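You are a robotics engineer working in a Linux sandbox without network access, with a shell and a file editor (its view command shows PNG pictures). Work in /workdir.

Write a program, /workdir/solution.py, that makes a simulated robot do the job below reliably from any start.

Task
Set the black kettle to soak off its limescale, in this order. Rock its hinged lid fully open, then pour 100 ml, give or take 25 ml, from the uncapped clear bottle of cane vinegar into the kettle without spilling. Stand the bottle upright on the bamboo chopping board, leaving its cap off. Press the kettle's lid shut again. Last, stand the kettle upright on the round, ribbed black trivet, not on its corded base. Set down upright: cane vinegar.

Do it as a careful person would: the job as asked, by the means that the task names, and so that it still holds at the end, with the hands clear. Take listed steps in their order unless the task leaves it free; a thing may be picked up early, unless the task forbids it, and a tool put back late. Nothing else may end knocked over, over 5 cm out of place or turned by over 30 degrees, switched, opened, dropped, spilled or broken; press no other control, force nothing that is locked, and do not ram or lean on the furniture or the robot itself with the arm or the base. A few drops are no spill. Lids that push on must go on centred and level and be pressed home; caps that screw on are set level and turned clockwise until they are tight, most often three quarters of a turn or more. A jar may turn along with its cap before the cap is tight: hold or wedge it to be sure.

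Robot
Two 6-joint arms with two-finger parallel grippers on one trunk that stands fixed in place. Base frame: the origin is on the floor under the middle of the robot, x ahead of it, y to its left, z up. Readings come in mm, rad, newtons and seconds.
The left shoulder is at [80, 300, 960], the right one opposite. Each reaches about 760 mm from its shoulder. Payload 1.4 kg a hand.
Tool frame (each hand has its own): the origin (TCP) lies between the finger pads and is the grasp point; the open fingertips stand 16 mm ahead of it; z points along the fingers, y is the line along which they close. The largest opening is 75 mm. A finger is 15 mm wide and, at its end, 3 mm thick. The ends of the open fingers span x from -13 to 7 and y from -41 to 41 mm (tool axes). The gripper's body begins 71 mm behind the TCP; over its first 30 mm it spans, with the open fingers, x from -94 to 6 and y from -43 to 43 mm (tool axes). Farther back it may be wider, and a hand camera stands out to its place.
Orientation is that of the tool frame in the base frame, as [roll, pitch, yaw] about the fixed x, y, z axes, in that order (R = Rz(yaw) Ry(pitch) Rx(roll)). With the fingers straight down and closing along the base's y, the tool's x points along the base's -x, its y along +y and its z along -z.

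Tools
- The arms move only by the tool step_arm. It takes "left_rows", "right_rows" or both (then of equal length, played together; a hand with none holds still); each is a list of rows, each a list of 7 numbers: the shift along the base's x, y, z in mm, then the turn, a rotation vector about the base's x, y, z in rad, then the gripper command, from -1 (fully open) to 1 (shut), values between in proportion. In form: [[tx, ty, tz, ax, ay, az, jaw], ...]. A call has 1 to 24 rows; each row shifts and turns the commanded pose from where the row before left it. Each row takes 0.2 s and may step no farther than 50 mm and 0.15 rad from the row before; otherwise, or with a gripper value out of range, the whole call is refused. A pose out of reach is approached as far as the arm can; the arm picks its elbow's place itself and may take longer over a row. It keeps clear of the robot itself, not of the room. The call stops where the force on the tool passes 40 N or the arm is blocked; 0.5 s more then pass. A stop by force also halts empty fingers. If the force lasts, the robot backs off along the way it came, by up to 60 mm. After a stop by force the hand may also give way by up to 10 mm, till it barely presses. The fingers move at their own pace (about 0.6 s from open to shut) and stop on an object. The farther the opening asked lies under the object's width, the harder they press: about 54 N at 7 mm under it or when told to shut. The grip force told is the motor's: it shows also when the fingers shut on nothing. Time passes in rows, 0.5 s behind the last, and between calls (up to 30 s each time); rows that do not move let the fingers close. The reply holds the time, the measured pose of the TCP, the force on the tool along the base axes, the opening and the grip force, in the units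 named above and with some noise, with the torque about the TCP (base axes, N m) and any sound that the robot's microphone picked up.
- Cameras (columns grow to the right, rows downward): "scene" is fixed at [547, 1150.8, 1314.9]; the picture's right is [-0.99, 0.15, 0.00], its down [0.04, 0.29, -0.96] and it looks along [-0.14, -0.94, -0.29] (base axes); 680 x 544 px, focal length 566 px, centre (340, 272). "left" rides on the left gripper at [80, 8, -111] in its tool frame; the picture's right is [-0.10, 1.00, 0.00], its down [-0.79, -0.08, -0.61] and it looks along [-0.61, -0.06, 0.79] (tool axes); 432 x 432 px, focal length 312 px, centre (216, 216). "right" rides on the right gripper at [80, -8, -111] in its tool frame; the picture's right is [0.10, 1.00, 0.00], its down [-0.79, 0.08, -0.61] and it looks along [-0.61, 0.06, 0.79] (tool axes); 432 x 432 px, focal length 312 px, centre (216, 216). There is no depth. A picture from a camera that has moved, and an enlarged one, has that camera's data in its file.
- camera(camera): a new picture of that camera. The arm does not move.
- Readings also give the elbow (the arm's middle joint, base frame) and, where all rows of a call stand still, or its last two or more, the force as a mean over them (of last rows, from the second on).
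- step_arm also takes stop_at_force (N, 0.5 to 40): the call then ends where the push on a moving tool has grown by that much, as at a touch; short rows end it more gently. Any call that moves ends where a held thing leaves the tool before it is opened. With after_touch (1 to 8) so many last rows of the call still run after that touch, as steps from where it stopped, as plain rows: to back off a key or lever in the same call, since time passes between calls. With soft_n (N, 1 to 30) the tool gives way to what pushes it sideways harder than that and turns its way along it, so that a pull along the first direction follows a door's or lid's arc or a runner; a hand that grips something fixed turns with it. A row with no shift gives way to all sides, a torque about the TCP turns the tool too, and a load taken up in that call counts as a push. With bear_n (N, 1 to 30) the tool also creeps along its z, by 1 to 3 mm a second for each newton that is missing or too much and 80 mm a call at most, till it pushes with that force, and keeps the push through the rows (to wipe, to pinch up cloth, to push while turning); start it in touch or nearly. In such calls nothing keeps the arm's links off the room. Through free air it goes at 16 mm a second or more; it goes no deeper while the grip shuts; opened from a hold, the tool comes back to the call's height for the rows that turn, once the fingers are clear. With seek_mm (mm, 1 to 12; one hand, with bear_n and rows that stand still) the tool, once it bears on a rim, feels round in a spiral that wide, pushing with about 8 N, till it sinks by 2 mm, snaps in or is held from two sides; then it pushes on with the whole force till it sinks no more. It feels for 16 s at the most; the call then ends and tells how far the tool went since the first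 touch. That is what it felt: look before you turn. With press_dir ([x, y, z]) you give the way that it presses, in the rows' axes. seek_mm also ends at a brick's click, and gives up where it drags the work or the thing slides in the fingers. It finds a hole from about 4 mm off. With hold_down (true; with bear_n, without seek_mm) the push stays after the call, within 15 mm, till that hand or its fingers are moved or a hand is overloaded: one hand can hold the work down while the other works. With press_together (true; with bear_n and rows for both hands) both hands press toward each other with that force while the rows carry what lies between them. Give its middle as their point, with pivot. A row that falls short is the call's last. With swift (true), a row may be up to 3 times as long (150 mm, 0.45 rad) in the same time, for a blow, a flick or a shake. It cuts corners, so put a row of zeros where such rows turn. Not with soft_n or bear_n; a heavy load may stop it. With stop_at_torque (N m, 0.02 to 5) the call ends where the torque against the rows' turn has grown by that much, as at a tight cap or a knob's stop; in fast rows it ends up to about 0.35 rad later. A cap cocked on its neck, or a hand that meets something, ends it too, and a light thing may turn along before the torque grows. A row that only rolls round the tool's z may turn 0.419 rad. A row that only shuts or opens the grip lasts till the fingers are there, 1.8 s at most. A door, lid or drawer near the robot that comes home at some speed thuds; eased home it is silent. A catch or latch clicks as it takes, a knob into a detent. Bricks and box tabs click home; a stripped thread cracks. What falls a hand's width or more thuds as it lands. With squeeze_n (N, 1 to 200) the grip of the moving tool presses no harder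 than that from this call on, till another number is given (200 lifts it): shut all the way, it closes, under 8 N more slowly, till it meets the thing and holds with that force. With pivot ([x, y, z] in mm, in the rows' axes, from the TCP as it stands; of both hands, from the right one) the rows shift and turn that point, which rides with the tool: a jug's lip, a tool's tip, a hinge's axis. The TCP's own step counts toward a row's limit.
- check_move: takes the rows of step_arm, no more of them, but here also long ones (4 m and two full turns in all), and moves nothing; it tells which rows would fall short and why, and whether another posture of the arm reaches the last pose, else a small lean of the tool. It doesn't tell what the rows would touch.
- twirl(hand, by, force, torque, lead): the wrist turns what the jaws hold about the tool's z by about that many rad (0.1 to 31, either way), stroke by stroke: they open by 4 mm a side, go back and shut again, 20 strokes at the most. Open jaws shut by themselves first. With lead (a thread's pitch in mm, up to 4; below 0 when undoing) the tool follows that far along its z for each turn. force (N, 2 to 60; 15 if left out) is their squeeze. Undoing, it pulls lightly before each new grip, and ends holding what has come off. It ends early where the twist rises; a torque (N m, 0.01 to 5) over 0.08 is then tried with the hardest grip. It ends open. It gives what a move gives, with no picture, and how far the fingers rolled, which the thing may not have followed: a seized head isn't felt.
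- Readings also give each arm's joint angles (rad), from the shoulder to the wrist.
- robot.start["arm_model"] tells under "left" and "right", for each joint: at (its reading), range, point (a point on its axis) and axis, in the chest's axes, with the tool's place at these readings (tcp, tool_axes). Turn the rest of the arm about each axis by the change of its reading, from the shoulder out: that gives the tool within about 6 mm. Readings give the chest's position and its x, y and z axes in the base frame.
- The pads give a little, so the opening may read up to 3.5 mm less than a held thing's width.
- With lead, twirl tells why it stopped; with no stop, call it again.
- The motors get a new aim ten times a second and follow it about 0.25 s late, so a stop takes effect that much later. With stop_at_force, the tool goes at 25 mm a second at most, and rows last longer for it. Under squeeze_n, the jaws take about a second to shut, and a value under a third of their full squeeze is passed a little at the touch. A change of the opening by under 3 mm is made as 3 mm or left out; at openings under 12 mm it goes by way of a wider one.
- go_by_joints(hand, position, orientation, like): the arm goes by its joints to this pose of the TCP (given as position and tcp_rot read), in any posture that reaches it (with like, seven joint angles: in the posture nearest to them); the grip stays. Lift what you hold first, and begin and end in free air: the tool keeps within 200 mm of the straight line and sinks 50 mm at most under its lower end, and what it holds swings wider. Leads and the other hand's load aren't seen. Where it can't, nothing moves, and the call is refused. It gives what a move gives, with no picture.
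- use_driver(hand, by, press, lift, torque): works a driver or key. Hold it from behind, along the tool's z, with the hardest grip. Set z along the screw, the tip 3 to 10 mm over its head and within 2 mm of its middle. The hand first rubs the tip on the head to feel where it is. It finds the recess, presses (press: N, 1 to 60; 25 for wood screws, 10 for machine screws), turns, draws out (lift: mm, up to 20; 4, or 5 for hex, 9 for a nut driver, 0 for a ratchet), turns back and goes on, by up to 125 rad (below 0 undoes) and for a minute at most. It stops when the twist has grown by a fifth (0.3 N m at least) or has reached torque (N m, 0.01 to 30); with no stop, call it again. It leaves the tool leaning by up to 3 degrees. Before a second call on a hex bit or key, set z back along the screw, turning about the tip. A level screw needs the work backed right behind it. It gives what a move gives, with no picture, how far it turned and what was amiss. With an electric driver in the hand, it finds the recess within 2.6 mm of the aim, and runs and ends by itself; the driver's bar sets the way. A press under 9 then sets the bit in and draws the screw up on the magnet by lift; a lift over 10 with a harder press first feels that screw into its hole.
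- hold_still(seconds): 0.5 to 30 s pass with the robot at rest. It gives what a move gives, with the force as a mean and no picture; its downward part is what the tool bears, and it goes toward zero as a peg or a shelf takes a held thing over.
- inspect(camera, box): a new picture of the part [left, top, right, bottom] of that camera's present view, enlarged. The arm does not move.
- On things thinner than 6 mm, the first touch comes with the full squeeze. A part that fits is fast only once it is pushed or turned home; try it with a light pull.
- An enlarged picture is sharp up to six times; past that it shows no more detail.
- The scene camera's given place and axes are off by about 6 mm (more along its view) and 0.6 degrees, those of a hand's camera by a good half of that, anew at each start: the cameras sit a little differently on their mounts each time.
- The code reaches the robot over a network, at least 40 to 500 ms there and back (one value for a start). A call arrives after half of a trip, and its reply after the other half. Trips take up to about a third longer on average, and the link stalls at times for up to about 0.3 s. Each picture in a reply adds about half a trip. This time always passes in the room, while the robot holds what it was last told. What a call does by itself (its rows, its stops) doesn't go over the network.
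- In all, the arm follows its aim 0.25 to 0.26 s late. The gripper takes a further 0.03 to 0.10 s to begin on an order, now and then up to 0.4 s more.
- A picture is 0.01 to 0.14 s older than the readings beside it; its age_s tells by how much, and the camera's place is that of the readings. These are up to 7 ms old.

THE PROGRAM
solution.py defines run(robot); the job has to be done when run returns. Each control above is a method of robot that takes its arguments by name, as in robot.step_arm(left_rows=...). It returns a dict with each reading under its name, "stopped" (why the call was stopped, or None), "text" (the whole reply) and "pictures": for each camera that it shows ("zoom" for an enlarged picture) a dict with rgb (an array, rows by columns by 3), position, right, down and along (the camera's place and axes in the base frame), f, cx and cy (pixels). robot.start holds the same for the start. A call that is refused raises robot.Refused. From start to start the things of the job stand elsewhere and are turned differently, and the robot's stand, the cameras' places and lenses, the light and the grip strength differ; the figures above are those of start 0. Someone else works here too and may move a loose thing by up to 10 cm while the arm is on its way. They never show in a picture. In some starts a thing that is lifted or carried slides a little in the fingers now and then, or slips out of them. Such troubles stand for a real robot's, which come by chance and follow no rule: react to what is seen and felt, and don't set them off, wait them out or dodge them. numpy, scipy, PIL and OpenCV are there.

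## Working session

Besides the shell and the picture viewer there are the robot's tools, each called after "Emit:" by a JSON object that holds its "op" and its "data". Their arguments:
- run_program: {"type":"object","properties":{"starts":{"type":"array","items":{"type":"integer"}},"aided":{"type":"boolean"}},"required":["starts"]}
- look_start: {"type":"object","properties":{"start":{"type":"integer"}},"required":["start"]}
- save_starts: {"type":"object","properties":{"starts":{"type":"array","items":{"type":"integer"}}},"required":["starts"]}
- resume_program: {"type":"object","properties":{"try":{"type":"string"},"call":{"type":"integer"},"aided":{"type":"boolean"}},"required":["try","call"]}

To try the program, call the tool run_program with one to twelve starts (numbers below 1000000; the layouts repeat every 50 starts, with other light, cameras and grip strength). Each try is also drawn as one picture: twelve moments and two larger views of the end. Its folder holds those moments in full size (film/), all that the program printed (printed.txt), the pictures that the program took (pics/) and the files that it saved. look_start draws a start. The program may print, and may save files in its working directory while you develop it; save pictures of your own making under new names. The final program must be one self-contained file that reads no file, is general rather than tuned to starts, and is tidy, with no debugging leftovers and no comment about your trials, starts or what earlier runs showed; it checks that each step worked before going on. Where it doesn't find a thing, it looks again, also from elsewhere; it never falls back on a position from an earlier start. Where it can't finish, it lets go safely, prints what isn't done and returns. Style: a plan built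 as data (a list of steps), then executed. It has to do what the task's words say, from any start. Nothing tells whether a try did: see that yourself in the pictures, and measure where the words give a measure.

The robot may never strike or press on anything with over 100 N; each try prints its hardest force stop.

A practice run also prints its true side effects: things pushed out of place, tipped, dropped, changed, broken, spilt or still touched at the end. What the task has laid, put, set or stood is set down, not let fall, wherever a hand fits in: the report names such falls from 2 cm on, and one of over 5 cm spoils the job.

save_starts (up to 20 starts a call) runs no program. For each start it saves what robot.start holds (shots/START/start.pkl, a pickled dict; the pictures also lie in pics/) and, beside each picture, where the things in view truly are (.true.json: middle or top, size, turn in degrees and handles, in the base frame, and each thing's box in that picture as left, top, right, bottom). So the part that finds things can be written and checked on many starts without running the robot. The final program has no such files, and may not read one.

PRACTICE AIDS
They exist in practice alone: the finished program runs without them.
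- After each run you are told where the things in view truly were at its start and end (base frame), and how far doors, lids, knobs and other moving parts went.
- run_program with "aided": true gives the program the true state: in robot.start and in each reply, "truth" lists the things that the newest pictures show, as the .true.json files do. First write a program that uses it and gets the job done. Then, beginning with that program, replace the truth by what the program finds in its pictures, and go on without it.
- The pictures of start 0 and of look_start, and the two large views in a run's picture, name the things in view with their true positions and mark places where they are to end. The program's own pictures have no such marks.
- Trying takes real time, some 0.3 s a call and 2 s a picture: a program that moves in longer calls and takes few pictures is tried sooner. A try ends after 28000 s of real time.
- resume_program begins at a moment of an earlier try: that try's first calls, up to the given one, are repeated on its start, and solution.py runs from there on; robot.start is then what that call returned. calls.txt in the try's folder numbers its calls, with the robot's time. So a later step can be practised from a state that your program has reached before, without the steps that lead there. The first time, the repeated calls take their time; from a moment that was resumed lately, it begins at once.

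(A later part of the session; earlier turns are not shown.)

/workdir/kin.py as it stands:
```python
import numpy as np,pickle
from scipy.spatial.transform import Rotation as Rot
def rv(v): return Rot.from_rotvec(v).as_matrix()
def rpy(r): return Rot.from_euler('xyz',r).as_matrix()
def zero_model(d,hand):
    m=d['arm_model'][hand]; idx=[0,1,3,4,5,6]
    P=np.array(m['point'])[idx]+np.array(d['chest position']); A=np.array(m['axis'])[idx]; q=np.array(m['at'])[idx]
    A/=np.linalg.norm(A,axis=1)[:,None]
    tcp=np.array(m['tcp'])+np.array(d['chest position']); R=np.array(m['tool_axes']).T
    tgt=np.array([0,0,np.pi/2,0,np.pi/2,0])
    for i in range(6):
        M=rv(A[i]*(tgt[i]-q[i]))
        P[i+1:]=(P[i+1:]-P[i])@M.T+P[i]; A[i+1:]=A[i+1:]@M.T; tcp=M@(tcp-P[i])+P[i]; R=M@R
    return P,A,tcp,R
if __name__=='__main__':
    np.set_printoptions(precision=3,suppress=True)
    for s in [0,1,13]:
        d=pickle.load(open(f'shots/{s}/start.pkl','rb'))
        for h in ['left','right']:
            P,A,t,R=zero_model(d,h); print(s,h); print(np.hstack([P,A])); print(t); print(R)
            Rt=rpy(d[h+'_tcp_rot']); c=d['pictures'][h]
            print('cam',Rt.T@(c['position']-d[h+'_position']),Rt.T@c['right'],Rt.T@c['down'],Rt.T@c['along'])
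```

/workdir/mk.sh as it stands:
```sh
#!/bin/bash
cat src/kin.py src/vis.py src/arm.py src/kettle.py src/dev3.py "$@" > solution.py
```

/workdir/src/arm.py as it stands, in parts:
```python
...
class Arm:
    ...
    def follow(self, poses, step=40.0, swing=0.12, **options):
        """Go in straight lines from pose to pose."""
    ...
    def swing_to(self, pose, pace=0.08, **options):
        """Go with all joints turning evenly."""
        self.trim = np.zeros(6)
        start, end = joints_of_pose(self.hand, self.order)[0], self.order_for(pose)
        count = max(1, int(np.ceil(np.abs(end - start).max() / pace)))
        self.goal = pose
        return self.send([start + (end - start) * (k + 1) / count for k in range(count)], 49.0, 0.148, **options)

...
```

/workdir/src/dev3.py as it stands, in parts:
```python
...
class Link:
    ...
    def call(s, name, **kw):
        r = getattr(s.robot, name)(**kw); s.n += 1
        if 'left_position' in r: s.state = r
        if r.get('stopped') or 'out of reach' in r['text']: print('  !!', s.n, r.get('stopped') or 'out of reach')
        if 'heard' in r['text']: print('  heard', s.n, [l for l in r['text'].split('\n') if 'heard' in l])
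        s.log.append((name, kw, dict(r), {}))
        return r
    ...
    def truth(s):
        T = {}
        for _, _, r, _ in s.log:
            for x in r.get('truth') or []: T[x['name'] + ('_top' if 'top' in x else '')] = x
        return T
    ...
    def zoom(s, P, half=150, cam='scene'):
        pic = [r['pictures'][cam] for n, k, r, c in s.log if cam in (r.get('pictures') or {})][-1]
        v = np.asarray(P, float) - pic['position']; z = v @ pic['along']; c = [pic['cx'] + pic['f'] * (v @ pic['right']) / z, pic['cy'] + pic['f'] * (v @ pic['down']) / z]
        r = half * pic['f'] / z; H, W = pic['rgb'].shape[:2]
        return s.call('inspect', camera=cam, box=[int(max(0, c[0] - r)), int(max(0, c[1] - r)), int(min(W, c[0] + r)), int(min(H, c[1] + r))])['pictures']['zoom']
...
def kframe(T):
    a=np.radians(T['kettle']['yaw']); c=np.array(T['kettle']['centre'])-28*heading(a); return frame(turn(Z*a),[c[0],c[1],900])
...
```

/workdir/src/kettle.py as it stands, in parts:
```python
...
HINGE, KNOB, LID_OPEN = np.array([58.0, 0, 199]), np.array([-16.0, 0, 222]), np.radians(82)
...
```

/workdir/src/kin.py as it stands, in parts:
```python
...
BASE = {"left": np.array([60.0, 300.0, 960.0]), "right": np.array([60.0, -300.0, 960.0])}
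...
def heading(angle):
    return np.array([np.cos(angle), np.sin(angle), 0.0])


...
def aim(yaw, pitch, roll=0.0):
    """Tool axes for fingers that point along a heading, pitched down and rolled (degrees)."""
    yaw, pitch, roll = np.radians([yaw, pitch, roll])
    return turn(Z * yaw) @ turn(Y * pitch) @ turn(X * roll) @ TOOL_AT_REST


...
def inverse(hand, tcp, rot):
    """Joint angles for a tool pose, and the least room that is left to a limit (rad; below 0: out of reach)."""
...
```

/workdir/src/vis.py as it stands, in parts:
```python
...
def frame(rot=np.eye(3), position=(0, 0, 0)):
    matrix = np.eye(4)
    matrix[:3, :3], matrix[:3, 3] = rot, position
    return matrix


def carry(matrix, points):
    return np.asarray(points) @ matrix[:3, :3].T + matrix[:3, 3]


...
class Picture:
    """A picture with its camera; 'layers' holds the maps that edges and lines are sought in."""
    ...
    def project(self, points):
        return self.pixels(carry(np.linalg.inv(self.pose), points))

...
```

View /workdir/v/f_right.png

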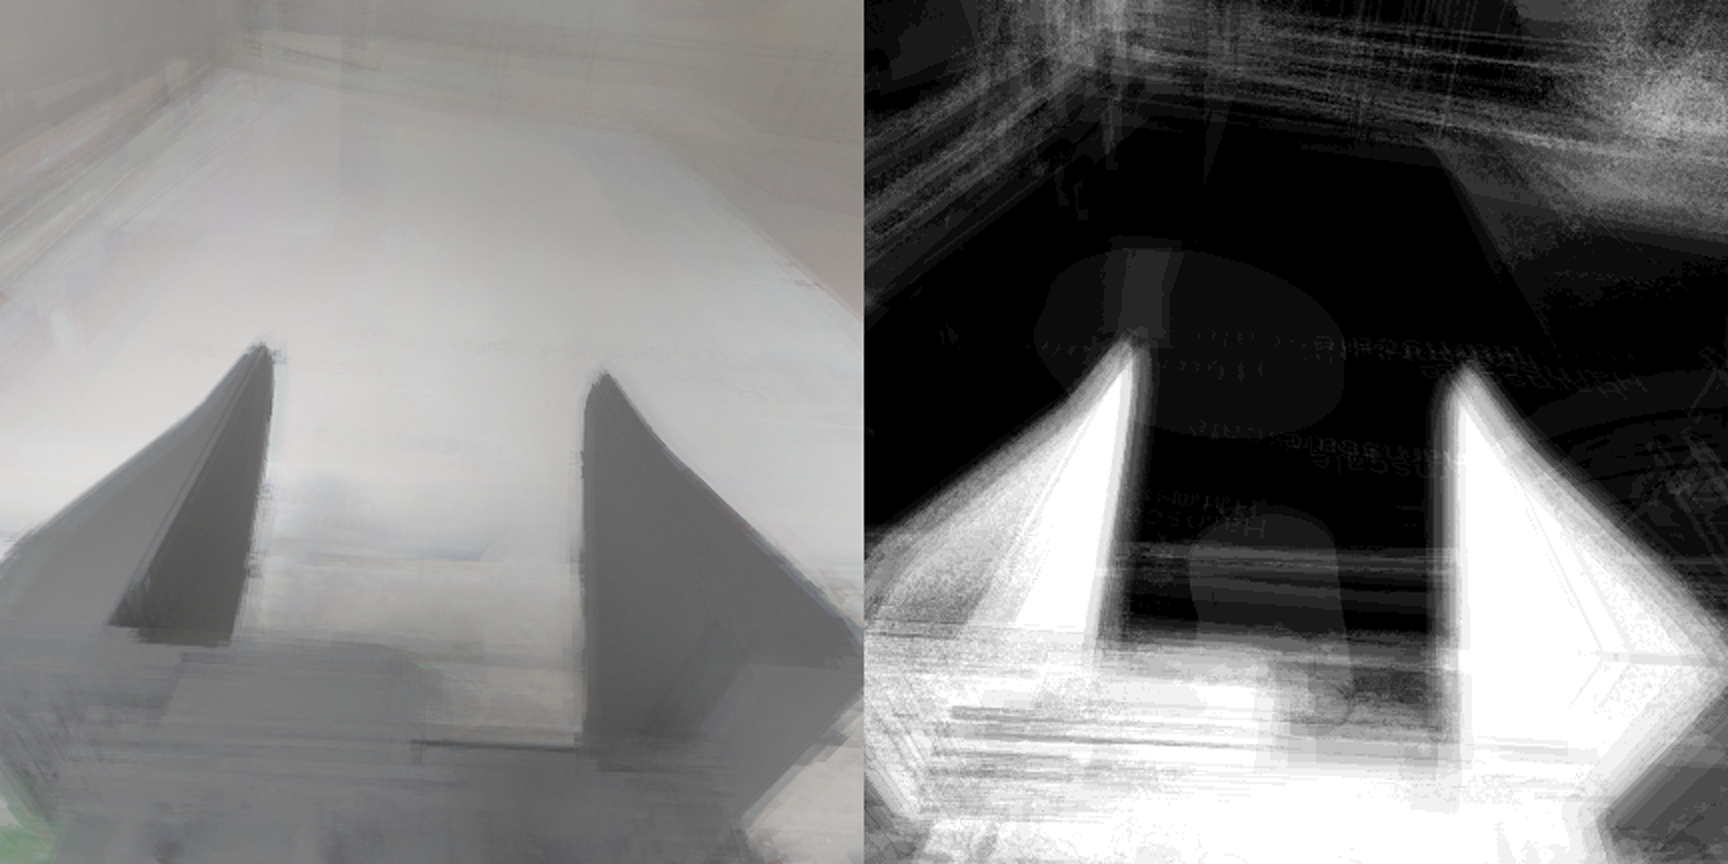

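```bash
cd /workdir && cat > e12.py <<'EOF'
def radial(h,p): return np.degrees(np.arctan2(p[1]-BASE[h][1],p[0]-BASE[h][0]))
def viewpose(h,target,dist,elev,dh=0):
    # camera at distance dist from target, looking down at elev
    for e in np.arange(elev,-20,-3.):
      for dd in (0,30,60):
        hd=radial(h,target)+dh; R=aim(hd,e+32); cam=target-(dist+dd)*(heading(np.radians(hd))*np.cos(np.radians(e))-Z*np.sin(np.radians(e)))
        p=cam-R@[80,0,-111]
        if inverse(h,p,R)[1]>0.03 and p[2]>985: return frame(R,p)
def main(d,l,r):
    for a in (r,l):
        p=a.goal.copy(); p[0,3]=min(p[0,3],250); a.follow([p]); a.swing_to(frame(aim(0,46),[250,BASE[a.hand][1],1200]))
    l.swing_to(frame(aim(70,46),BASE['left']+190*heading(1.22)+Z*240))
    d.call('camera',camera='left'); sc=d.call('camera',camera='scene')['pictures']['scene']; T=d.truth(); K=kframe(T); pic=Picture(sc)
    box=pic.project(np.array([[x,y,z] for x in (330,830) for y in (-450,300) for z in (900,1120)]))
    lo=np.maximum(box.min(0),0); hi=np.minimum(box.max(0),[680,544]); print(lo,hi)
    d.call('inspect',camera='scene',box=[int(v) for v in (*lo,*hi)])
    B=np.array(T['cane vinegar bottle']['centre']); V=np.array(T['trivet']['centre'])
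    d.zoom(K[:3,3]+Z*110,160); d.zoom(B,135); d.zoom(V,130)
    r.swing_to(viewpose('right',K[:3,3]+Z*120,370,28)); d.call('camera',camera='right')
    k=carry(K,KNOB); R=aim(radial('right',k)-30,33); r.swing_to(frame(R,k-R[:,2]*110)); d.call('camera',camera='right')
    r.swing_to(frame(aim(0,46),[250,-300,1200])); r.swing_to(viewpose('right',V,300,40)); d.call('camera',camera='right')
    r.swing_to(frame(aim(0,46),[250,-300,1200])); l.swing_to(frame(aim(0,46),[250,300,1200]))
    l.swing_to(viewpose('left',V,300,40)); d.call('camera',camera='left')
    l.swing_to(viewpose('left',B,340,25)); d.call('camera',camera='left')
    l.swing_to(viewpose('left',B+Z*10,240,12)); d.call('camera',camera='left')
EOF
./mk.sh e12.py
```

```text
(no output)
```

Emit:
{"op": "run_program", "data": {"starts": [4,8,13,7,12,14,16,19], "aided": true}}

```text
start 4: the program ran to its end; ended at 52 s after 26 calls; force stops 0; side effects: none; picture: runs/021_start4/film.png
truly, at the start (base frame, mm): kettle lid middle [613.0, -324.0, 1099.0], turned to -0.0 degrees (shut 0.0, open 82.0); cane vinegar bottle middle [715.0, -61.0, 1001.0], turned -178.0 degrees; kettle middle [588.0, -336.0, 998.0], turned -154.0 degrees; chopping board top [660.0, 370.0, 918.0], turned -90.0 degrees; trivet top [560.0, -46.0, 918.0], turned -7.0 degrees; kettle switch middle [523.0, -260.0, 922.0], turned to -0.0 degrees (shut 0.0, open 14.0); trivet middle [560.0, -46.0, 909.0], turned -7.0 degrees; spotted baking dish middle [600.0, 400.0, 939.0], turned -105.0 degrees; browned chicken thigh middle [584.0, 440.0, 946.0], turned -90.0 degrees; mug middle [580.0, -560.0, 947.0], turned -150.0 degrees; browned chicken drumstick middle [630.0, 364.0, 947.0], turned -90.0 degrees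; bottle cap middle [600.0, 90.0, 909.0], turned -90.0 degrees; bamboo chopping board middle [665.0, 369.0, 914.0], turned -92.0 degrees; crockery cupboard door middle [505.0, 187.0, 510.0], turned to 0.0 degrees (shut 0.0, open 94.0)
truly, at the end (base frame, mm): kettle lid middle [613.0, -324.0, 1099.0], turned to -0.0 degrees (shut 0.0, open 82.0); cane vinegar bottle middle [715.0, -61.0, 1001.0], turned -178.0 degrees; kettle middle [588.0, -336.0, 998.0], turned -154.0 degrees; chopping board top [660.0, 370.0, 918.0], turned -90.0 degrees; trivet top [560.0, -46.0, 918.0], turned -7.0 degrees; trivet middle [560.0, -46.0, 909.0], turned -7.0 degrees; bottle cap middle [600.0, 90.0, 909.0], turned -90.0 degrees; kettle switch middle [523.0, -260.0, 922.0], turned to -0.0 degrees (shut 0.0, open 14.0); lime middle [837.0, -133.0, 930.0], turned -92.0 degrees; lime middle [859.0, -95.0, 929.0], turned -92.0 degrees; red onion middle [854.0, -180.0, 934.0], turned -92.0 degrees; copper wire basket middle [893.0, -144.0, 950.0], turned -90.0 degrees; browned chicken drumstick middle [630.0, 364.0, 947.0], turned -90.0 degrees; white deep plate middle [893.0, -144.0, 918.0], turned -90.0 degrees; bamboo chopping board middle [665.0, 369.0, 914.0], turned -92.0 degrees; red onion middle [926.0, -111.0, 933.0], turned -90.0 degrees
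truly, parts that move: kettle lid turns from 0 (shut) to 82 (open) degrees: -0 at the start, -0 to -0 on the way, -0 at the end; kettle switch turns from 0 (shut) to 14 (open) degrees: -0 at the start, -0 to -0 on the way, -0 at the end; crockery cupboard door turns from 0 (shut) to 94 (open) degrees: 0 at the start, 0 to 0 on the way, 0 at the end
[175.39 148.52] [454.98 378.79]

start 8: the program ran to its end; ended at 44 s after 26 calls; force stops 0; side effects: none; picture: runs/021_start8/film.png
truly, at the start (base frame, mm): kettle lid middle [558.0, -307.0, 1099.0], turned to -0.0 degrees (shut 0.0, open 82.0); cane vinegar bottle middle [749.0, 46.0, 1001.0], turned 92.0 degrees; kettle middle [585.0, -300.0, 998.0], turned 14.0 degrees; chopping board top [660.0, 370.0, 918.0], turned -90.0 degrees; trivet top [580.0, -60.0, 918.0], turned -90.0 degrees; spotted baking dish middle [601.0, 400.0, 939.0], turned -105.0 degrees; browned chicken thigh middle [584.0, 440.0, 946.0], turned -90.0 degrees; browned chicken drumstick middle [630.0, 364.0, 947.0], turned -90.0 degrees; bamboo chopping board middle [665.0, 369.0, 914.0], turned -92.0 degrees; trivet middle [580.0, -60.0, 909.0], turned -90.0 degrees; crockery cupboard door middle [505.0, 187.0, 510.0], turned to 0.0 degrees (shut 0.0, open 94.0)
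truly, at the end (base frame, mm): kettle lid middle [558.0, -307.0, 1099.0], turned to -0.0 degrees (shut 0.0, open 82.0); cane vinegar bottle middle [749.0, 46.0, 1001.0], turned 92.0 degrees; kettle middle [585.0, -300.0, 998.0], turned 14.0 degrees; chopping board top [660.0, 370.0, 918.0], turned -90.0 degrees; trivet top [580.0, -60.0, 918.0], turned -90.0 degrees; bottle cap middle [600.0, 90.0, 909.0], turned -90.0 degrees; trivet middle [580.0, -60.0, 909.0], turned -90.0 degrees; browned chicken drumstick middle [630.0, 364.0, 947.0], turned -90.0 degrees; bamboo chopping board middle [665.0, 369.0, 914.0], turned -92.0 degrees; spotted baking dish middle [601.0, 400.0, 939.0], turned -105.0 degrees; lime middle [859.0, -95.0, 929.0], turned -92.0 degrees; lime middle [837.0, -133.0, 930.0], turned -92.0 degrees; browned chicken thigh middle [584.0, 440.0, 946.0], turned -90.0 degrees; glass measuring jug middle [930.0, 188.0, 961.0], turned 67.0 degrees; copper wire basket middle [893.0, -144.0, 950.0], turned -90.0 degrees; red onion middle [854.0, -180.0, 934.0], turned -92.0 degrees
truly, parts that move: kettle lid turns from 0 (shut) to 82 (open) degrees: -0 at the start, -0 to -0 on the way, -0 at the end; crockery cupboard door turns from 0 (shut) to 94 (open) degrees: 0 at the start, 0 to 0 on the way, 0 at the end
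[146.25 154.49] [453.04 390.61]

start 13: the program ran to its end; ended at 37 s after 26 calls; force stops 1, the hardest at 40 N; side effects: none; picture: runs/021_start13/film.png
truly, at the start (base frame, mm): kettle lid middle [405.0, -137.0, 1099.0], turned to -0.0 degrees (shut 0.0, open 82.0); cane vinegar bottle middle [582.0, 207.0, 1001.0], turned -19.0 degrees; kettle middle [433.0, -136.0, 998.0], turned 4.0 degrees; chopping board top [510.0, 520.0, 918.0], turned -90.0 degrees; trivet top [416.0, 81.0, 918.0], turned -85.0 degrees; kettle switch middle [463.0, -231.0, 922.0], turned to -0.0 degrees (shut 0.0, open 14.0); mug middle [430.0, -410.0, 947.0], turned -150.0 degrees; kettle base middle [699.0, -337.0, 911.0], turned 180.0 degrees; spotted baking dish middle [450.0, 550.0, 939.0], turned -105.0 degrees; browned chicken thigh middle [434.0, 590.0, 946.0], turned -90.0 degrees; browned chicken drumstick middle [480.0, 514.0, 947.0], turned -90.0 degrees; bamboo chopping board middle [515.0, 519.0, 914.0], turned -92.0 degrees; bottle cap middle [450.0, 240.0, 909.0], turned -90.0 degrees; red onion middle [704.0, -30.0, 934.0], turned -92.0 degrees; lime middle [687.0, 17.0, 930.0], turned -92.0 degrees; copper wire basket middle [743.0, 6.0, 950.0], turned -90.0 degrees
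truly, at the end (base frame, mm): kettle lid middle [406.0, -137.0, 1099.0], turned to -0.0 degrees (shut 0.0, open 82.0); cane vinegar bottle middle [582.0, 207.0, 1001.0], turned -19.0 degrees; kettle middle [434.0, -136.0, 998.0], turned 4.0 degrees; trivet top [416.0, 81.0, 918.0], turned -85.0 degrees; bottle cap middle [450.0, 240.0, 909.0], turned -90.0 degrees; trivet middle [416.0, 81.0, 909.0], turned -85.0 degrees; lime middle [709.0, 55.0, 929.0], turned -92.0 degrees; lime middle [687.0, 17.0, 930.0], turned -92.0 degrees; browned chicken drumstick middle [480.0, 514.0, 947.0], turned -90.0 degrees; bamboo chopping board middle [515.0, 519.0, 914.0], turned -92.0 degrees; mug middle [430.0, -410.0, 947.0], turned -150.0 degrees; glass measuring jug middle [780.0, 338.0, 961.0], turned 67.0 degrees; spotted baking dish middle [450.0, 550.0, 939.0], turned -105.0 degrees; copper wire basket middle [743.0, 6.0, 950.0], turned -90.0 degrees; red onion middle [704.0, -30.0, 934.0], turned -92.0 degrees; kettle switch middle [463.0, -231.0, 922.0], turned to 0.0 degrees (shut 0.0, open 14.0)
truly, parts that move: kettle lid turns from 0 (shut) to 82 (open) degrees: -0 at the start, -0 to -0 on the way, -0 at the end; kettle switch turns from 0 (shut) to 14 (open) degrees: -0 at the start, -0 to -0 on the way, 0 at the end
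[116.92 138.54] [380.97 349.85]
  !! 17 stopped in row 9 (right hand): the force on the tool passed its limit at 40 N (the readings are from after the stop); the commanded pose is now the measured one

start 7: the program ran to its end; ended at 42 s after 26 calls; force stops 0; side effects: none; picture: runs/021_start7/film.png
truly, at the start (base frame, mm): kettle lid middle [551.0, -203.0, 1099.0], turned to -0.0 degrees (shut 0.0, open 82.0); cane vinegar bottle middle [658.0, 183.0, 1001.0], turned -13.0 degrees; kettle middle [556.0, -231.0, 998.0], turned -79.0 degrees; chopping board top [610.0, 470.0, 918.0], turned -90.0 degrees; trivet top [529.0, 33.0, 918.0], turned -174.0 degrees; bottle cap middle [550.0, 190.0, 909.0], turned -90.0 degrees; mug middle [530.0, -460.0, 947.0], turned -150.0 degrees; spotted baking dish middle [550.0, 500.0, 939.0], turned -105.0 degrees; browned chicken drumstick middle [580.0, 464.0, 947.0], turned -90.0 degrees; browned chicken thigh middle [534.0, 540.0, 946.0], turned -90.0 degrees; trivet middle [529.0, 33.0, 909.0], turned -174.0 degrees; bamboo chopping board middle [615.0, 469.0, 914.0], turned -92.0 degrees; crockery cupboard door middle [455.0, 287.0, 510.0], turned to 0.0 degrees (shut 0.0, open 94.0)
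truly, at the end (base frame, mm): kettle lid middle [551.0, -203.0, 1099.0], turned to -0.0 degrees (shut 0.0, open 82.0); cane vinegar bottle middle [658.0, 183.0, 1001.0], turned -13.0 degrees; kettle middle [556.0, -231.0, 998.0], turned -79.0 degrees; chopping board top [610.0, 470.0, 918.0], turned -90.0 degrees; trivet top [529.0, 33.0, 918.0], turned -174.0 degrees; bottle cap middle [550.0, 190.0, 909.0], turned -90.0 degrees; trivet middle [529.0, 33.0, 909.0], turned -174.0 degrees; browned chicken drumstick middle [580.0, 464.0, 947.0], turned -90.0 degrees; bamboo chopping board middle [615.0, 469.0, 914.0], turned -92.0 degrees; spotted baking dish middle [550.0, 500.0, 939.0], turned -105.0 degrees; lime middle [809.0, 5.0, 929.0], turned -92.0 degrees; lime middle [787.0, -33.0, 930.0], turned -92.0 degrees; kettle switch middle [465.0, -272.0, 922.0], turned to -0.0 degrees (shut 0.0, open 14.0); glass measuring jug middle [880.0, 288.0, 961.0], turned 67.0 degrees; browned chicken thigh middle [534.0, 540.0, 946.0], turned -90.0 degrees; copper wire basket middle [843.0, -44.0, 950.0], turned -90.0 degrees
truly, parts that move: kettle lid turns from 0 (shut) to 82 (open) degrees: -0 at the start, -0 to -0 on the way, -0 at the end; crockery cupboard door turns from 0 (shut) to 94 (open) degrees: 0 at the start, 0 to 0 on the way, 0 at the end; kettle switch turns from 0 (shut) to 14 (open) degrees: -0 at the start, -0 to -0 on the way, -0 at the end
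[ 13.49 170.43] [431.81 464.78]

start 12: the program ran to its end; ended at 36 s after 26 calls; force stops 0; side effects: none; picture: runs/021_start12/film.png
truly, at the start (base frame, mm): kettle lid middle [537.0, -269.0, 1099.0], turned to -0.0 degrees (shut 0.0, open 82.0); cane vinegar bottle middle [627.0, 101.0, 1001.0], turned -79.0 degrees; kettle middle [534.0, -297.0, 998.0], turned -96.0 degrees; trivet top [475.0, -22.0, 918.0], turned 99.0 degrees; kettle switch middle [435.0, -311.0, 922.0], turned to -0.0 degrees (shut 0.0, open 14.0); spotted baking dish middle [500.0, 450.0, 939.0], turned -105.0 degrees; bottle cap middle [500.0, 140.0, 909.0], turned -90.0 degrees; browned chicken thigh middle [484.0, 490.0, 946.0], turned -90.0 degrees; browned chicken drumstick middle [530.0, 414.0, 947.0], turned -90.0 degrees; bamboo chopping board middle [565.0, 419.0, 914.0], turned -92.0 degrees; trivet middle [475.0, -22.0, 909.0], turned 99.0 degrees; crockery cupboard door middle [405.0, 237.0, 510.0], turned to 0.0 degrees (shut 0.0, open 94.0)
truly, at the end (base frame, mm): kettle lid middle [537.0, -269.0, 1099.0], turned to -0.0 degrees (shut 0.0, open 82.0); cane vinegar bottle middle [627.0, 101.0, 1001.0], turned -79.0 degrees; kettle middle [534.0, -297.0, 998.0], turned -96.0 degrees; trivet top [475.0, -22.0, 918.0], turned 99.0 degrees; bottle cap middle [500.0, 140.0, 909.0], turned -90.0 degrees; trivet middle [475.0, -22.0, 909.0], turned 99.0 degrees; browned chicken drumstick middle [530.0, 414.0, 947.0], turned -90.0 degrees; lime middle [759.0, -45.0, 929.0], turned -92.0 degrees; lime middle [737.0, -83.0, 930.0], turned -92.0 degrees; bamboo chopping board middle [565.0, 419.0, 914.0], turned -92.0 degrees; kettle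 switch middle [435.0, -311.0, 922.0], turned to -0.0 degrees (shut 0.0, open 14.0); spotted baking dish middle [500.0, 450.0, 939.0], turned -105.0 degrees; glass measuring jug middle [830.0, 238.0, 961.0], turned 67.0 degrees; copper wire basket middle [793.0, -94.0, 950.0], turned -90.0 degrees; red onion middle [754.0, -130.0, 934.0], turned -92.0 degrees; white deep plate middle [793.0, -94.0, 918.0], turned -90.0 degrees
truly, parts that move: kettle lid turns from 0 (shut) to 82 (open) degrees: -0 at the start, -0 to -0 on the way, -0 at the end; kettle switch turns from 0 (shut) to 14 (open) degrees: -0 at the start, -0 to -0 on the way, -0 at the end; crockery cupboard door turns from 0 (shut) to 94 (open) degrees: 0 at the start, 0 to 0 on the way, 0 at the end
[ 53.53 178.05] [429.36 450.71]

start 14: the program ran to its end; ended at 39 s after 26 calls; force stops 0; side effects: none; picture: runs/021_start14/film.png
truly, at the start (base frame, mm): kettle lid middle [573.0, -330.0, 1099.0], turned to -0.0 degrees (shut 0.0, open 82.0); cane vinegar bottle middle [644.0, 124.0, 1001.0], turned -88.0 degrees; kettle middle [581.0, -303.0, 998.0], turned 73.0 degrees; trivet top [530.0, -10.0, 918.0], turned -90.0 degrees; spotted baking dish middle [550.0, 450.0, 939.0], turned -105.0 degrees; bottle cap middle [550.0, 140.0, 909.0], turned -90.0 degrees; browned chicken thigh middle [534.0, 490.0, 946.0], turned -90.0 degrees; browned chicken drumstick middle [580.0, 414.0, 947.0], turned -90.0 degrees; bamboo chopping board middle [615.0, 419.0, 914.0], turned -92.0 degrees; trivet middle [530.0, -10.0, 909.0], turned -90.0 degrees; kettle switch middle [681.0, -309.0, 922.0], turned to -0.0 degrees (shut 0.0, open 14.0); crockery cupboard door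 middle [455.0, 237.0, 510.0], turned to 0.0 degrees (shut 0.0, open 94.0)
truly, at the end (base frame, mm): kettle lid middle [573.0, -330.0, 1099.0], turned to -0.0 degrees (shut 0.0, open 82.0); cane vinegar bottle middle [644.0, 124.0, 1001.0], turned -88.0 degrees; kettle middle [581.0, -303.0, 998.0], turned 73.0 degrees; trivet top [530.0, -10.0, 918.0], turned -90.0 degrees; bottle cap middle [550.0, 140.0, 909.0], turned -90.0 degrees; trivet middle [530.0, -10.0, 909.0], turned -90.0 degrees; browned chicken drumstick middle [580.0, 414.0, 947.0], turned -90.0 degrees; bamboo chopping board middle [615.0, 419.0, 914.0], turned -92.0 degrees; spotted baking dish middle [550.0, 450.0, 939.0], turned -105.0 degrees; lime middle [809.0, -45.0, 929.0], turned -92.0 degrees; lime middle [787.0, -83.0, 930.0], turned -92.0 degrees; browned chicken thigh middle [534.0, 490.0, 946.0], turned -90.0 degrees; glass measuring jug middle [880.0, 238.0, 961.0], turned 67.0 degrees; red onion middle [804.0, -130.0, 934.0], turned -92.0 degrees; copper wire basket middle [843.0, -94.0, 950.0], turned -90.0 degrees; white deep plate middle [843.0, -94.0, 918.0], turned -90.0 degrees
truly, parts that move: kettle lid turns from 0 (shut) to 82 (open) degrees: -0 at the start, -0 to -0 on the way, -0 at the end; kettle switch turns from 0 (shut) to 14 (open) degrees: -0 at the start, -0 to -0 on the way, -0 at the end; crockery cupboard door turns from 0 (shut) to 94 (open) degrees: 0 at the start, 0 to 0 on the way, 0 at the end
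[149.61 152.13] [442.38 382.  ]

start 16: the program ran to its end; ended at 42 s after 26 calls; force stops 0; side effects: none; picture: runs/021_start16/film.png
truly, at the start (base frame, mm): kettle lid middle [440.0, -189.0, 1099.0], turned to -0.0 degrees (shut 0.0, open 82.0); cane vinegar bottle middle [574.0, 161.0, 1001.0], turned -67.0 degrees; kettle middle [427.0, -214.0, 998.0], turned -116.0 degrees; chopping board top [510.0, 470.0, 918.0], turned -90.0 degrees; trivet top [421.0, 29.0, 918.0], turned 88.0 degrees; bottle cap middle [450.0, 190.0, 909.0], turned -90.0 degrees; mug middle [430.0, -460.0, 947.0], turned -150.0 degrees; spotted baking dish middle [450.0, 500.0, 939.0], turned -105.0 degrees; browned chicken drumstick middle [480.0, 464.0, 947.0], turned -90.0 degrees; browned chicken thigh middle [434.0, 540.0, 946.0], turned -90.0 degrees; bamboo chopping board middle [515.0, 469.0, 914.0], turned -92.0 degrees; trivet middle [421.0, 29.0, 909.0], turned 88.0 degrees
truly, at the end (base frame, mm): kettle lid middle [440.0, -189.0, 1099.0], turned to -0.0 degrees (shut 0.0, open 82.0); cane vinegar bottle middle [574.0, 161.0, 1001.0], turned -67.0 degrees; kettle middle [427.0, -214.0, 998.0], turned -116.0 degrees; chopping board top [510.0, 470.0, 918.0], turned -90.0 degrees; trivet top [421.0, 29.0, 918.0], turned 88.0 degrees; bottle cap middle [450.0, 190.0, 909.0], turned -90.0 degrees; trivet middle [421.0, 29.0, 909.0], turned 88.0 degrees; browned chicken drumstick middle [480.0, 464.0, 947.0], turned -90.0 degrees; kettle switch middle [330.0, -194.0, 922.0], turned to -0.0 degrees (shut 0.0, open 14.0); bamboo chopping board middle [515.0, 469.0, 914.0], turned -92.0 degrees; lime middle [709.0, 5.0, 929.0], turned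 -92.0 degrees; lime middle [687.0, -33.0, 930.0], turned -92.0 degrees; spotted baking dish middle [450.0, 500.0, 939.0], turned -105.0 degrees; glass measuring jug middle [780.0, 288.0, 961.0], turned 67.0 degrees; mug middle [430.0, -460.0, 947.0], turned -150.0 degrees; copper wire basket middle [743.0, -44.0, 950.0], turned -90.0 degrees
truly, parts that move: kettle lid turns from 0 (shut) to 82 (open) degrees: -0 at the start, -0 to -0 on the way, -0 at the end; kettle switch turns from 0 (shut) to 14 (open) degrees: -0 at the start, -0 to -0 on the way, -0 at the end
[116.64 148.68] [389.92 342.68]

start 19: the program ran to its end; ended at 37 s after 26 calls; force stops 0; side effects: none; picture: runs/021_start19/film.png
truly, at the start (base frame, mm): kettle lid middle [558.0, -345.0, 1099.0], turned to -0.0 degrees (shut 0.0, open 82.0); cane vinegar bottle middle [736.0, 63.0, 1001.0], turned 15.0 degrees; kettle middle [580.0, -328.0, 998.0], turned 40.0 degrees; chopping board top [660.0, 370.0, 918.0], turned -90.0 degrees; trivet top [584.0, -71.0, 918.0], turned 90.0 degrees; spotted baking dish middle [600.0, 400.0, 939.0], turned -105.0 degrees; browned chicken thigh middle [584.0, 440.0, 946.0], turned -90.0 degrees; browned chicken drumstick middle [630.0, 364.0, 947.0], turned -90.0 degrees; bottle cap middle [600.0, 90.0, 909.0], turned -90.0 degrees; trivet middle [584.0, -71.0, 909.0], turned 90.0 degrees; bamboo chopping board middle [665.0, 369.0, 914.0], turned -92.0 degrees; mug middle [580.0, -560.0, 947.0], turned -150.0 degrees; crockery cupboard door middle [505.0, 187.0, 510.0], turned to 0.0 degrees (shut 0.0, open 94.0)
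truly, at the end (base frame, mm): kettle lid middle [558.0, -345.0, 1099.0], turned to -0.0 degrees (shut 0.0, open 82.0); cane vinegar bottle middle [736.0, 63.0, 1001.0], turned 15.0 degrees; kettle middle [580.0, -328.0, 998.0], turned 40.0 degrees; chopping board top [660.0, 370.0, 918.0], turned -90.0 degrees; trivet top [584.0, -71.0, 918.0], turned 90.0 degrees; bottle cap middle [600.0, 90.0, 909.0], turned -90.0 degrees; trivet middle [584.0, -71.0, 909.0], turned 90.0 degrees; browned chicken drumstick middle [630.0, 364.0, 947.0], turned -90.0 degrees; bamboo chopping board middle [665.0, 369.0, 914.0], turned -92.0 degrees; spotted baking dish middle [600.0, 400.0, 939.0], turned -105.0 degrees; browned chicken thigh middle [584.0, 440.0, 946.0], turned -90.0 degrees; lime middle [859.0, -95.0, 929.0], turned -92.0 degrees; glass measuring jug middle [930.0, 188.0, 961.0], turned 67.0 degrees; lime middle [837.0, -133.0, 930.0], turned -92.0 degrees; peppermint tea box middle [901.0, 376.0, 964.0], turned -92.0 degrees; copper wire basket middle [893.0, -144.0, 950.0], turned -90.0 degrees
truly, parts that move: kettle lid turns from 0 (shut) to 82 (open) degrees: -0 at the start, -0 to -0 on the way, -0 at the end; crockery cupboard door turns from 0 (shut) to 94 (open) degrees: 0 at the start, 0 to 0 on the way, 0 at the end; kettle switch turns from 0 (shut) to 14 (open) degrees: -0 at the start, -0 to -0 on the way, -0 at the end
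[193.33 156.85] [479.53 390.13]
```

```bash
cd /workdir && ls && ls src runs && cat mk.sh && cat src/kin.py
```

```text
b1.py
bl.py
cmd.py
e1.py
e10.py
e11.py
e12.py
e2.py
e3.py
e4.py
e5.py
e6.py
e7.py
e8.py
e9.py
f1.py
kc.py
kin.py
kref.py
kshape.py
lg.py
mk.sh
mont.py
pics
r1.py
res.py
runs
sheet.py
shots
solution.py
src
start0
t1.py
tab.py
v
w1.py
runs:
002_start1
003_start0
004_start0
005_start1
005_start10
005_start2
005_start3
005_start8
005_start9
006_start0
007_start0
008_start0
009_start0
010_start0
011_start0
012_start0
013_start0
014_start0
015_start0
016_start0
017_start0
018_start0
019_start0
020_start0
021_start12
021_start13
021_start14
021_start16
021_start19
021_start4
021_start7
021_start8

src:
arm.py
dev.py
dev2.py
dev3.py
kettle.py
kin.py
vis.py
#!/bin/bash
cat src/kin.py src/vis.py src/arm.py src/kettle.py src/dev3.py "$@" > solution.py
import numpy as np
import cv2
from scipy.spatial.transform import Rotation

X, Y, Z = np.eye(3)
BASE = {"left": np.array([60.0, 300.0, 960.0]), "right": np.array([60.0, -300.0, 960.0])}
UPPER, FORE, FORE_RISE, WRIST, HAND, HAND_OFFSET = 264.0, 245.0, 60.0, 74.0, 166.3, 44.0
LOW = np.array([-2.55, -1.536, 0.035, -1.536, -1.536, -2.059])
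HIGH = np.array([2.55, 2.059, 3.054, 1.536, 1.536, 2.059])
TOOL_AT_REST = np.array([[0.0, 0, 1], [0, 1, 0], [-1, 0, 0]])


def turn(vector):
    return cv2.Rodrigues(np.asarray(vector, float))[0]


def rotvec(matrix):
    return Rotation.from_matrix(matrix).as_rotvec()


def unit(v):
    return np.asarray(v, float) / np.linalg.norm(v)


def heading(angle):
    return np.array([np.cos(angle), np.sin(angle), 0.0])


def wrap(angle):
    return (angle + np.pi) % (2 * np.pi) - np.pi


def aim(yaw, pitch, roll=0.0):
    """Tool axes for fingers that point along a heading, pitched down and rolled (degrees)."""
    yaw, pitch, roll = np.radians([yaw, pitch, roll])
    return turn(Z * yaw) @ turn(Y * pitch) @ turn(X * roll) @ TOOL_AT_REST


def chain(hand, q):
    """Points on the six joint axes, the axes, and the tool's position and axes."""
    r1 = turn(Z * q[0])
    shoulder = BASE[hand] + r1 @ (20 * X)
    r2 = r1 @ turn(Y * q[1])
    elbow = shoulder + r2 @ (UPPER * Z)
    r3 = r2 @ turn(Y * (q[2] - np.pi / 2))
    wrist = elbow + r3 @ (FORE * X + FORE_RISE * Z)
    r4 = r3 @ turn(Y * q[3])
    knuckle = wrist + r4 @ (WRIST * X)
    r5 = r4 @ turn(Z * q[4])
    rot = r5 @ turn(X * q[5]) @ TOOL_AT_REST
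    tcp = knuckle + rot @ (HAND_OFFSET * X + HAND * Z)
    points = np.array([BASE[hand], shoulder, elbow, wrist, knuckle, knuckle])
    return points, np.array([Z, r1[:, 1], r1[:, 1], r1[:, 1], r4[:, 2], r5[:, 0]]), tcp, rot


def forward(hand, q):
    return chain(hand, q)[2:]


def inverse(hand, tcp, rot):
    """Joint angles for a tool pose, and the least room that is left to a limit (rad; below 0: out of reach)."""
    knuckle = tcp - rot @ (HAND_OFFSET * X + HAND * Z) - BASE[hand]
    q0 = np.arctan2(knuckle[1], knuckle[0])
    r1 = turn(Z * q0)
    local = r1.T @ rot
    q4 = np.arcsin(np.clip(local[1, 2], -1, 1))
    slope = np.arctan2(-local[2, 2], local[0, 2])
    out = np.hypot(knuckle[0], knuckle[1]) - 20 - WRIST * np.cos(slope)
    up = knuckle[2] + WRIST * np.sin(slope)
    fore, span = np.hypot(FORE, FORE_RISE), np.hypot(out, up)
    bend = np.arccos(np.clip((span ** 2 - UPPER ** 2 - fore ** 2) / (2 * UPPER * fore), -1, 1))
    q1 = np.arctan2(out, up) - np.arctan2(fore * np.sin(bend), UPPER + fore * np.cos(bend))
    q2 = bend + np.arctan2(FORE_RISE, FORE)
    q3 = wrap(slope - (q1 + q2 - np.pi / 2))
    rest = (turn(Y * slope) @ turn(Z * q4)).T @ local @ TOOL_AT_REST.T
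    q = np.array([q0, q1, q2, q3, q4, np.arctan2(rest[2, 1], rest[1, 1])])
    stretch = (UPPER + fore - 6 - span) / 100
    return q, min((q - LOW).min(), (HIGH - q).min(), stretch)
```

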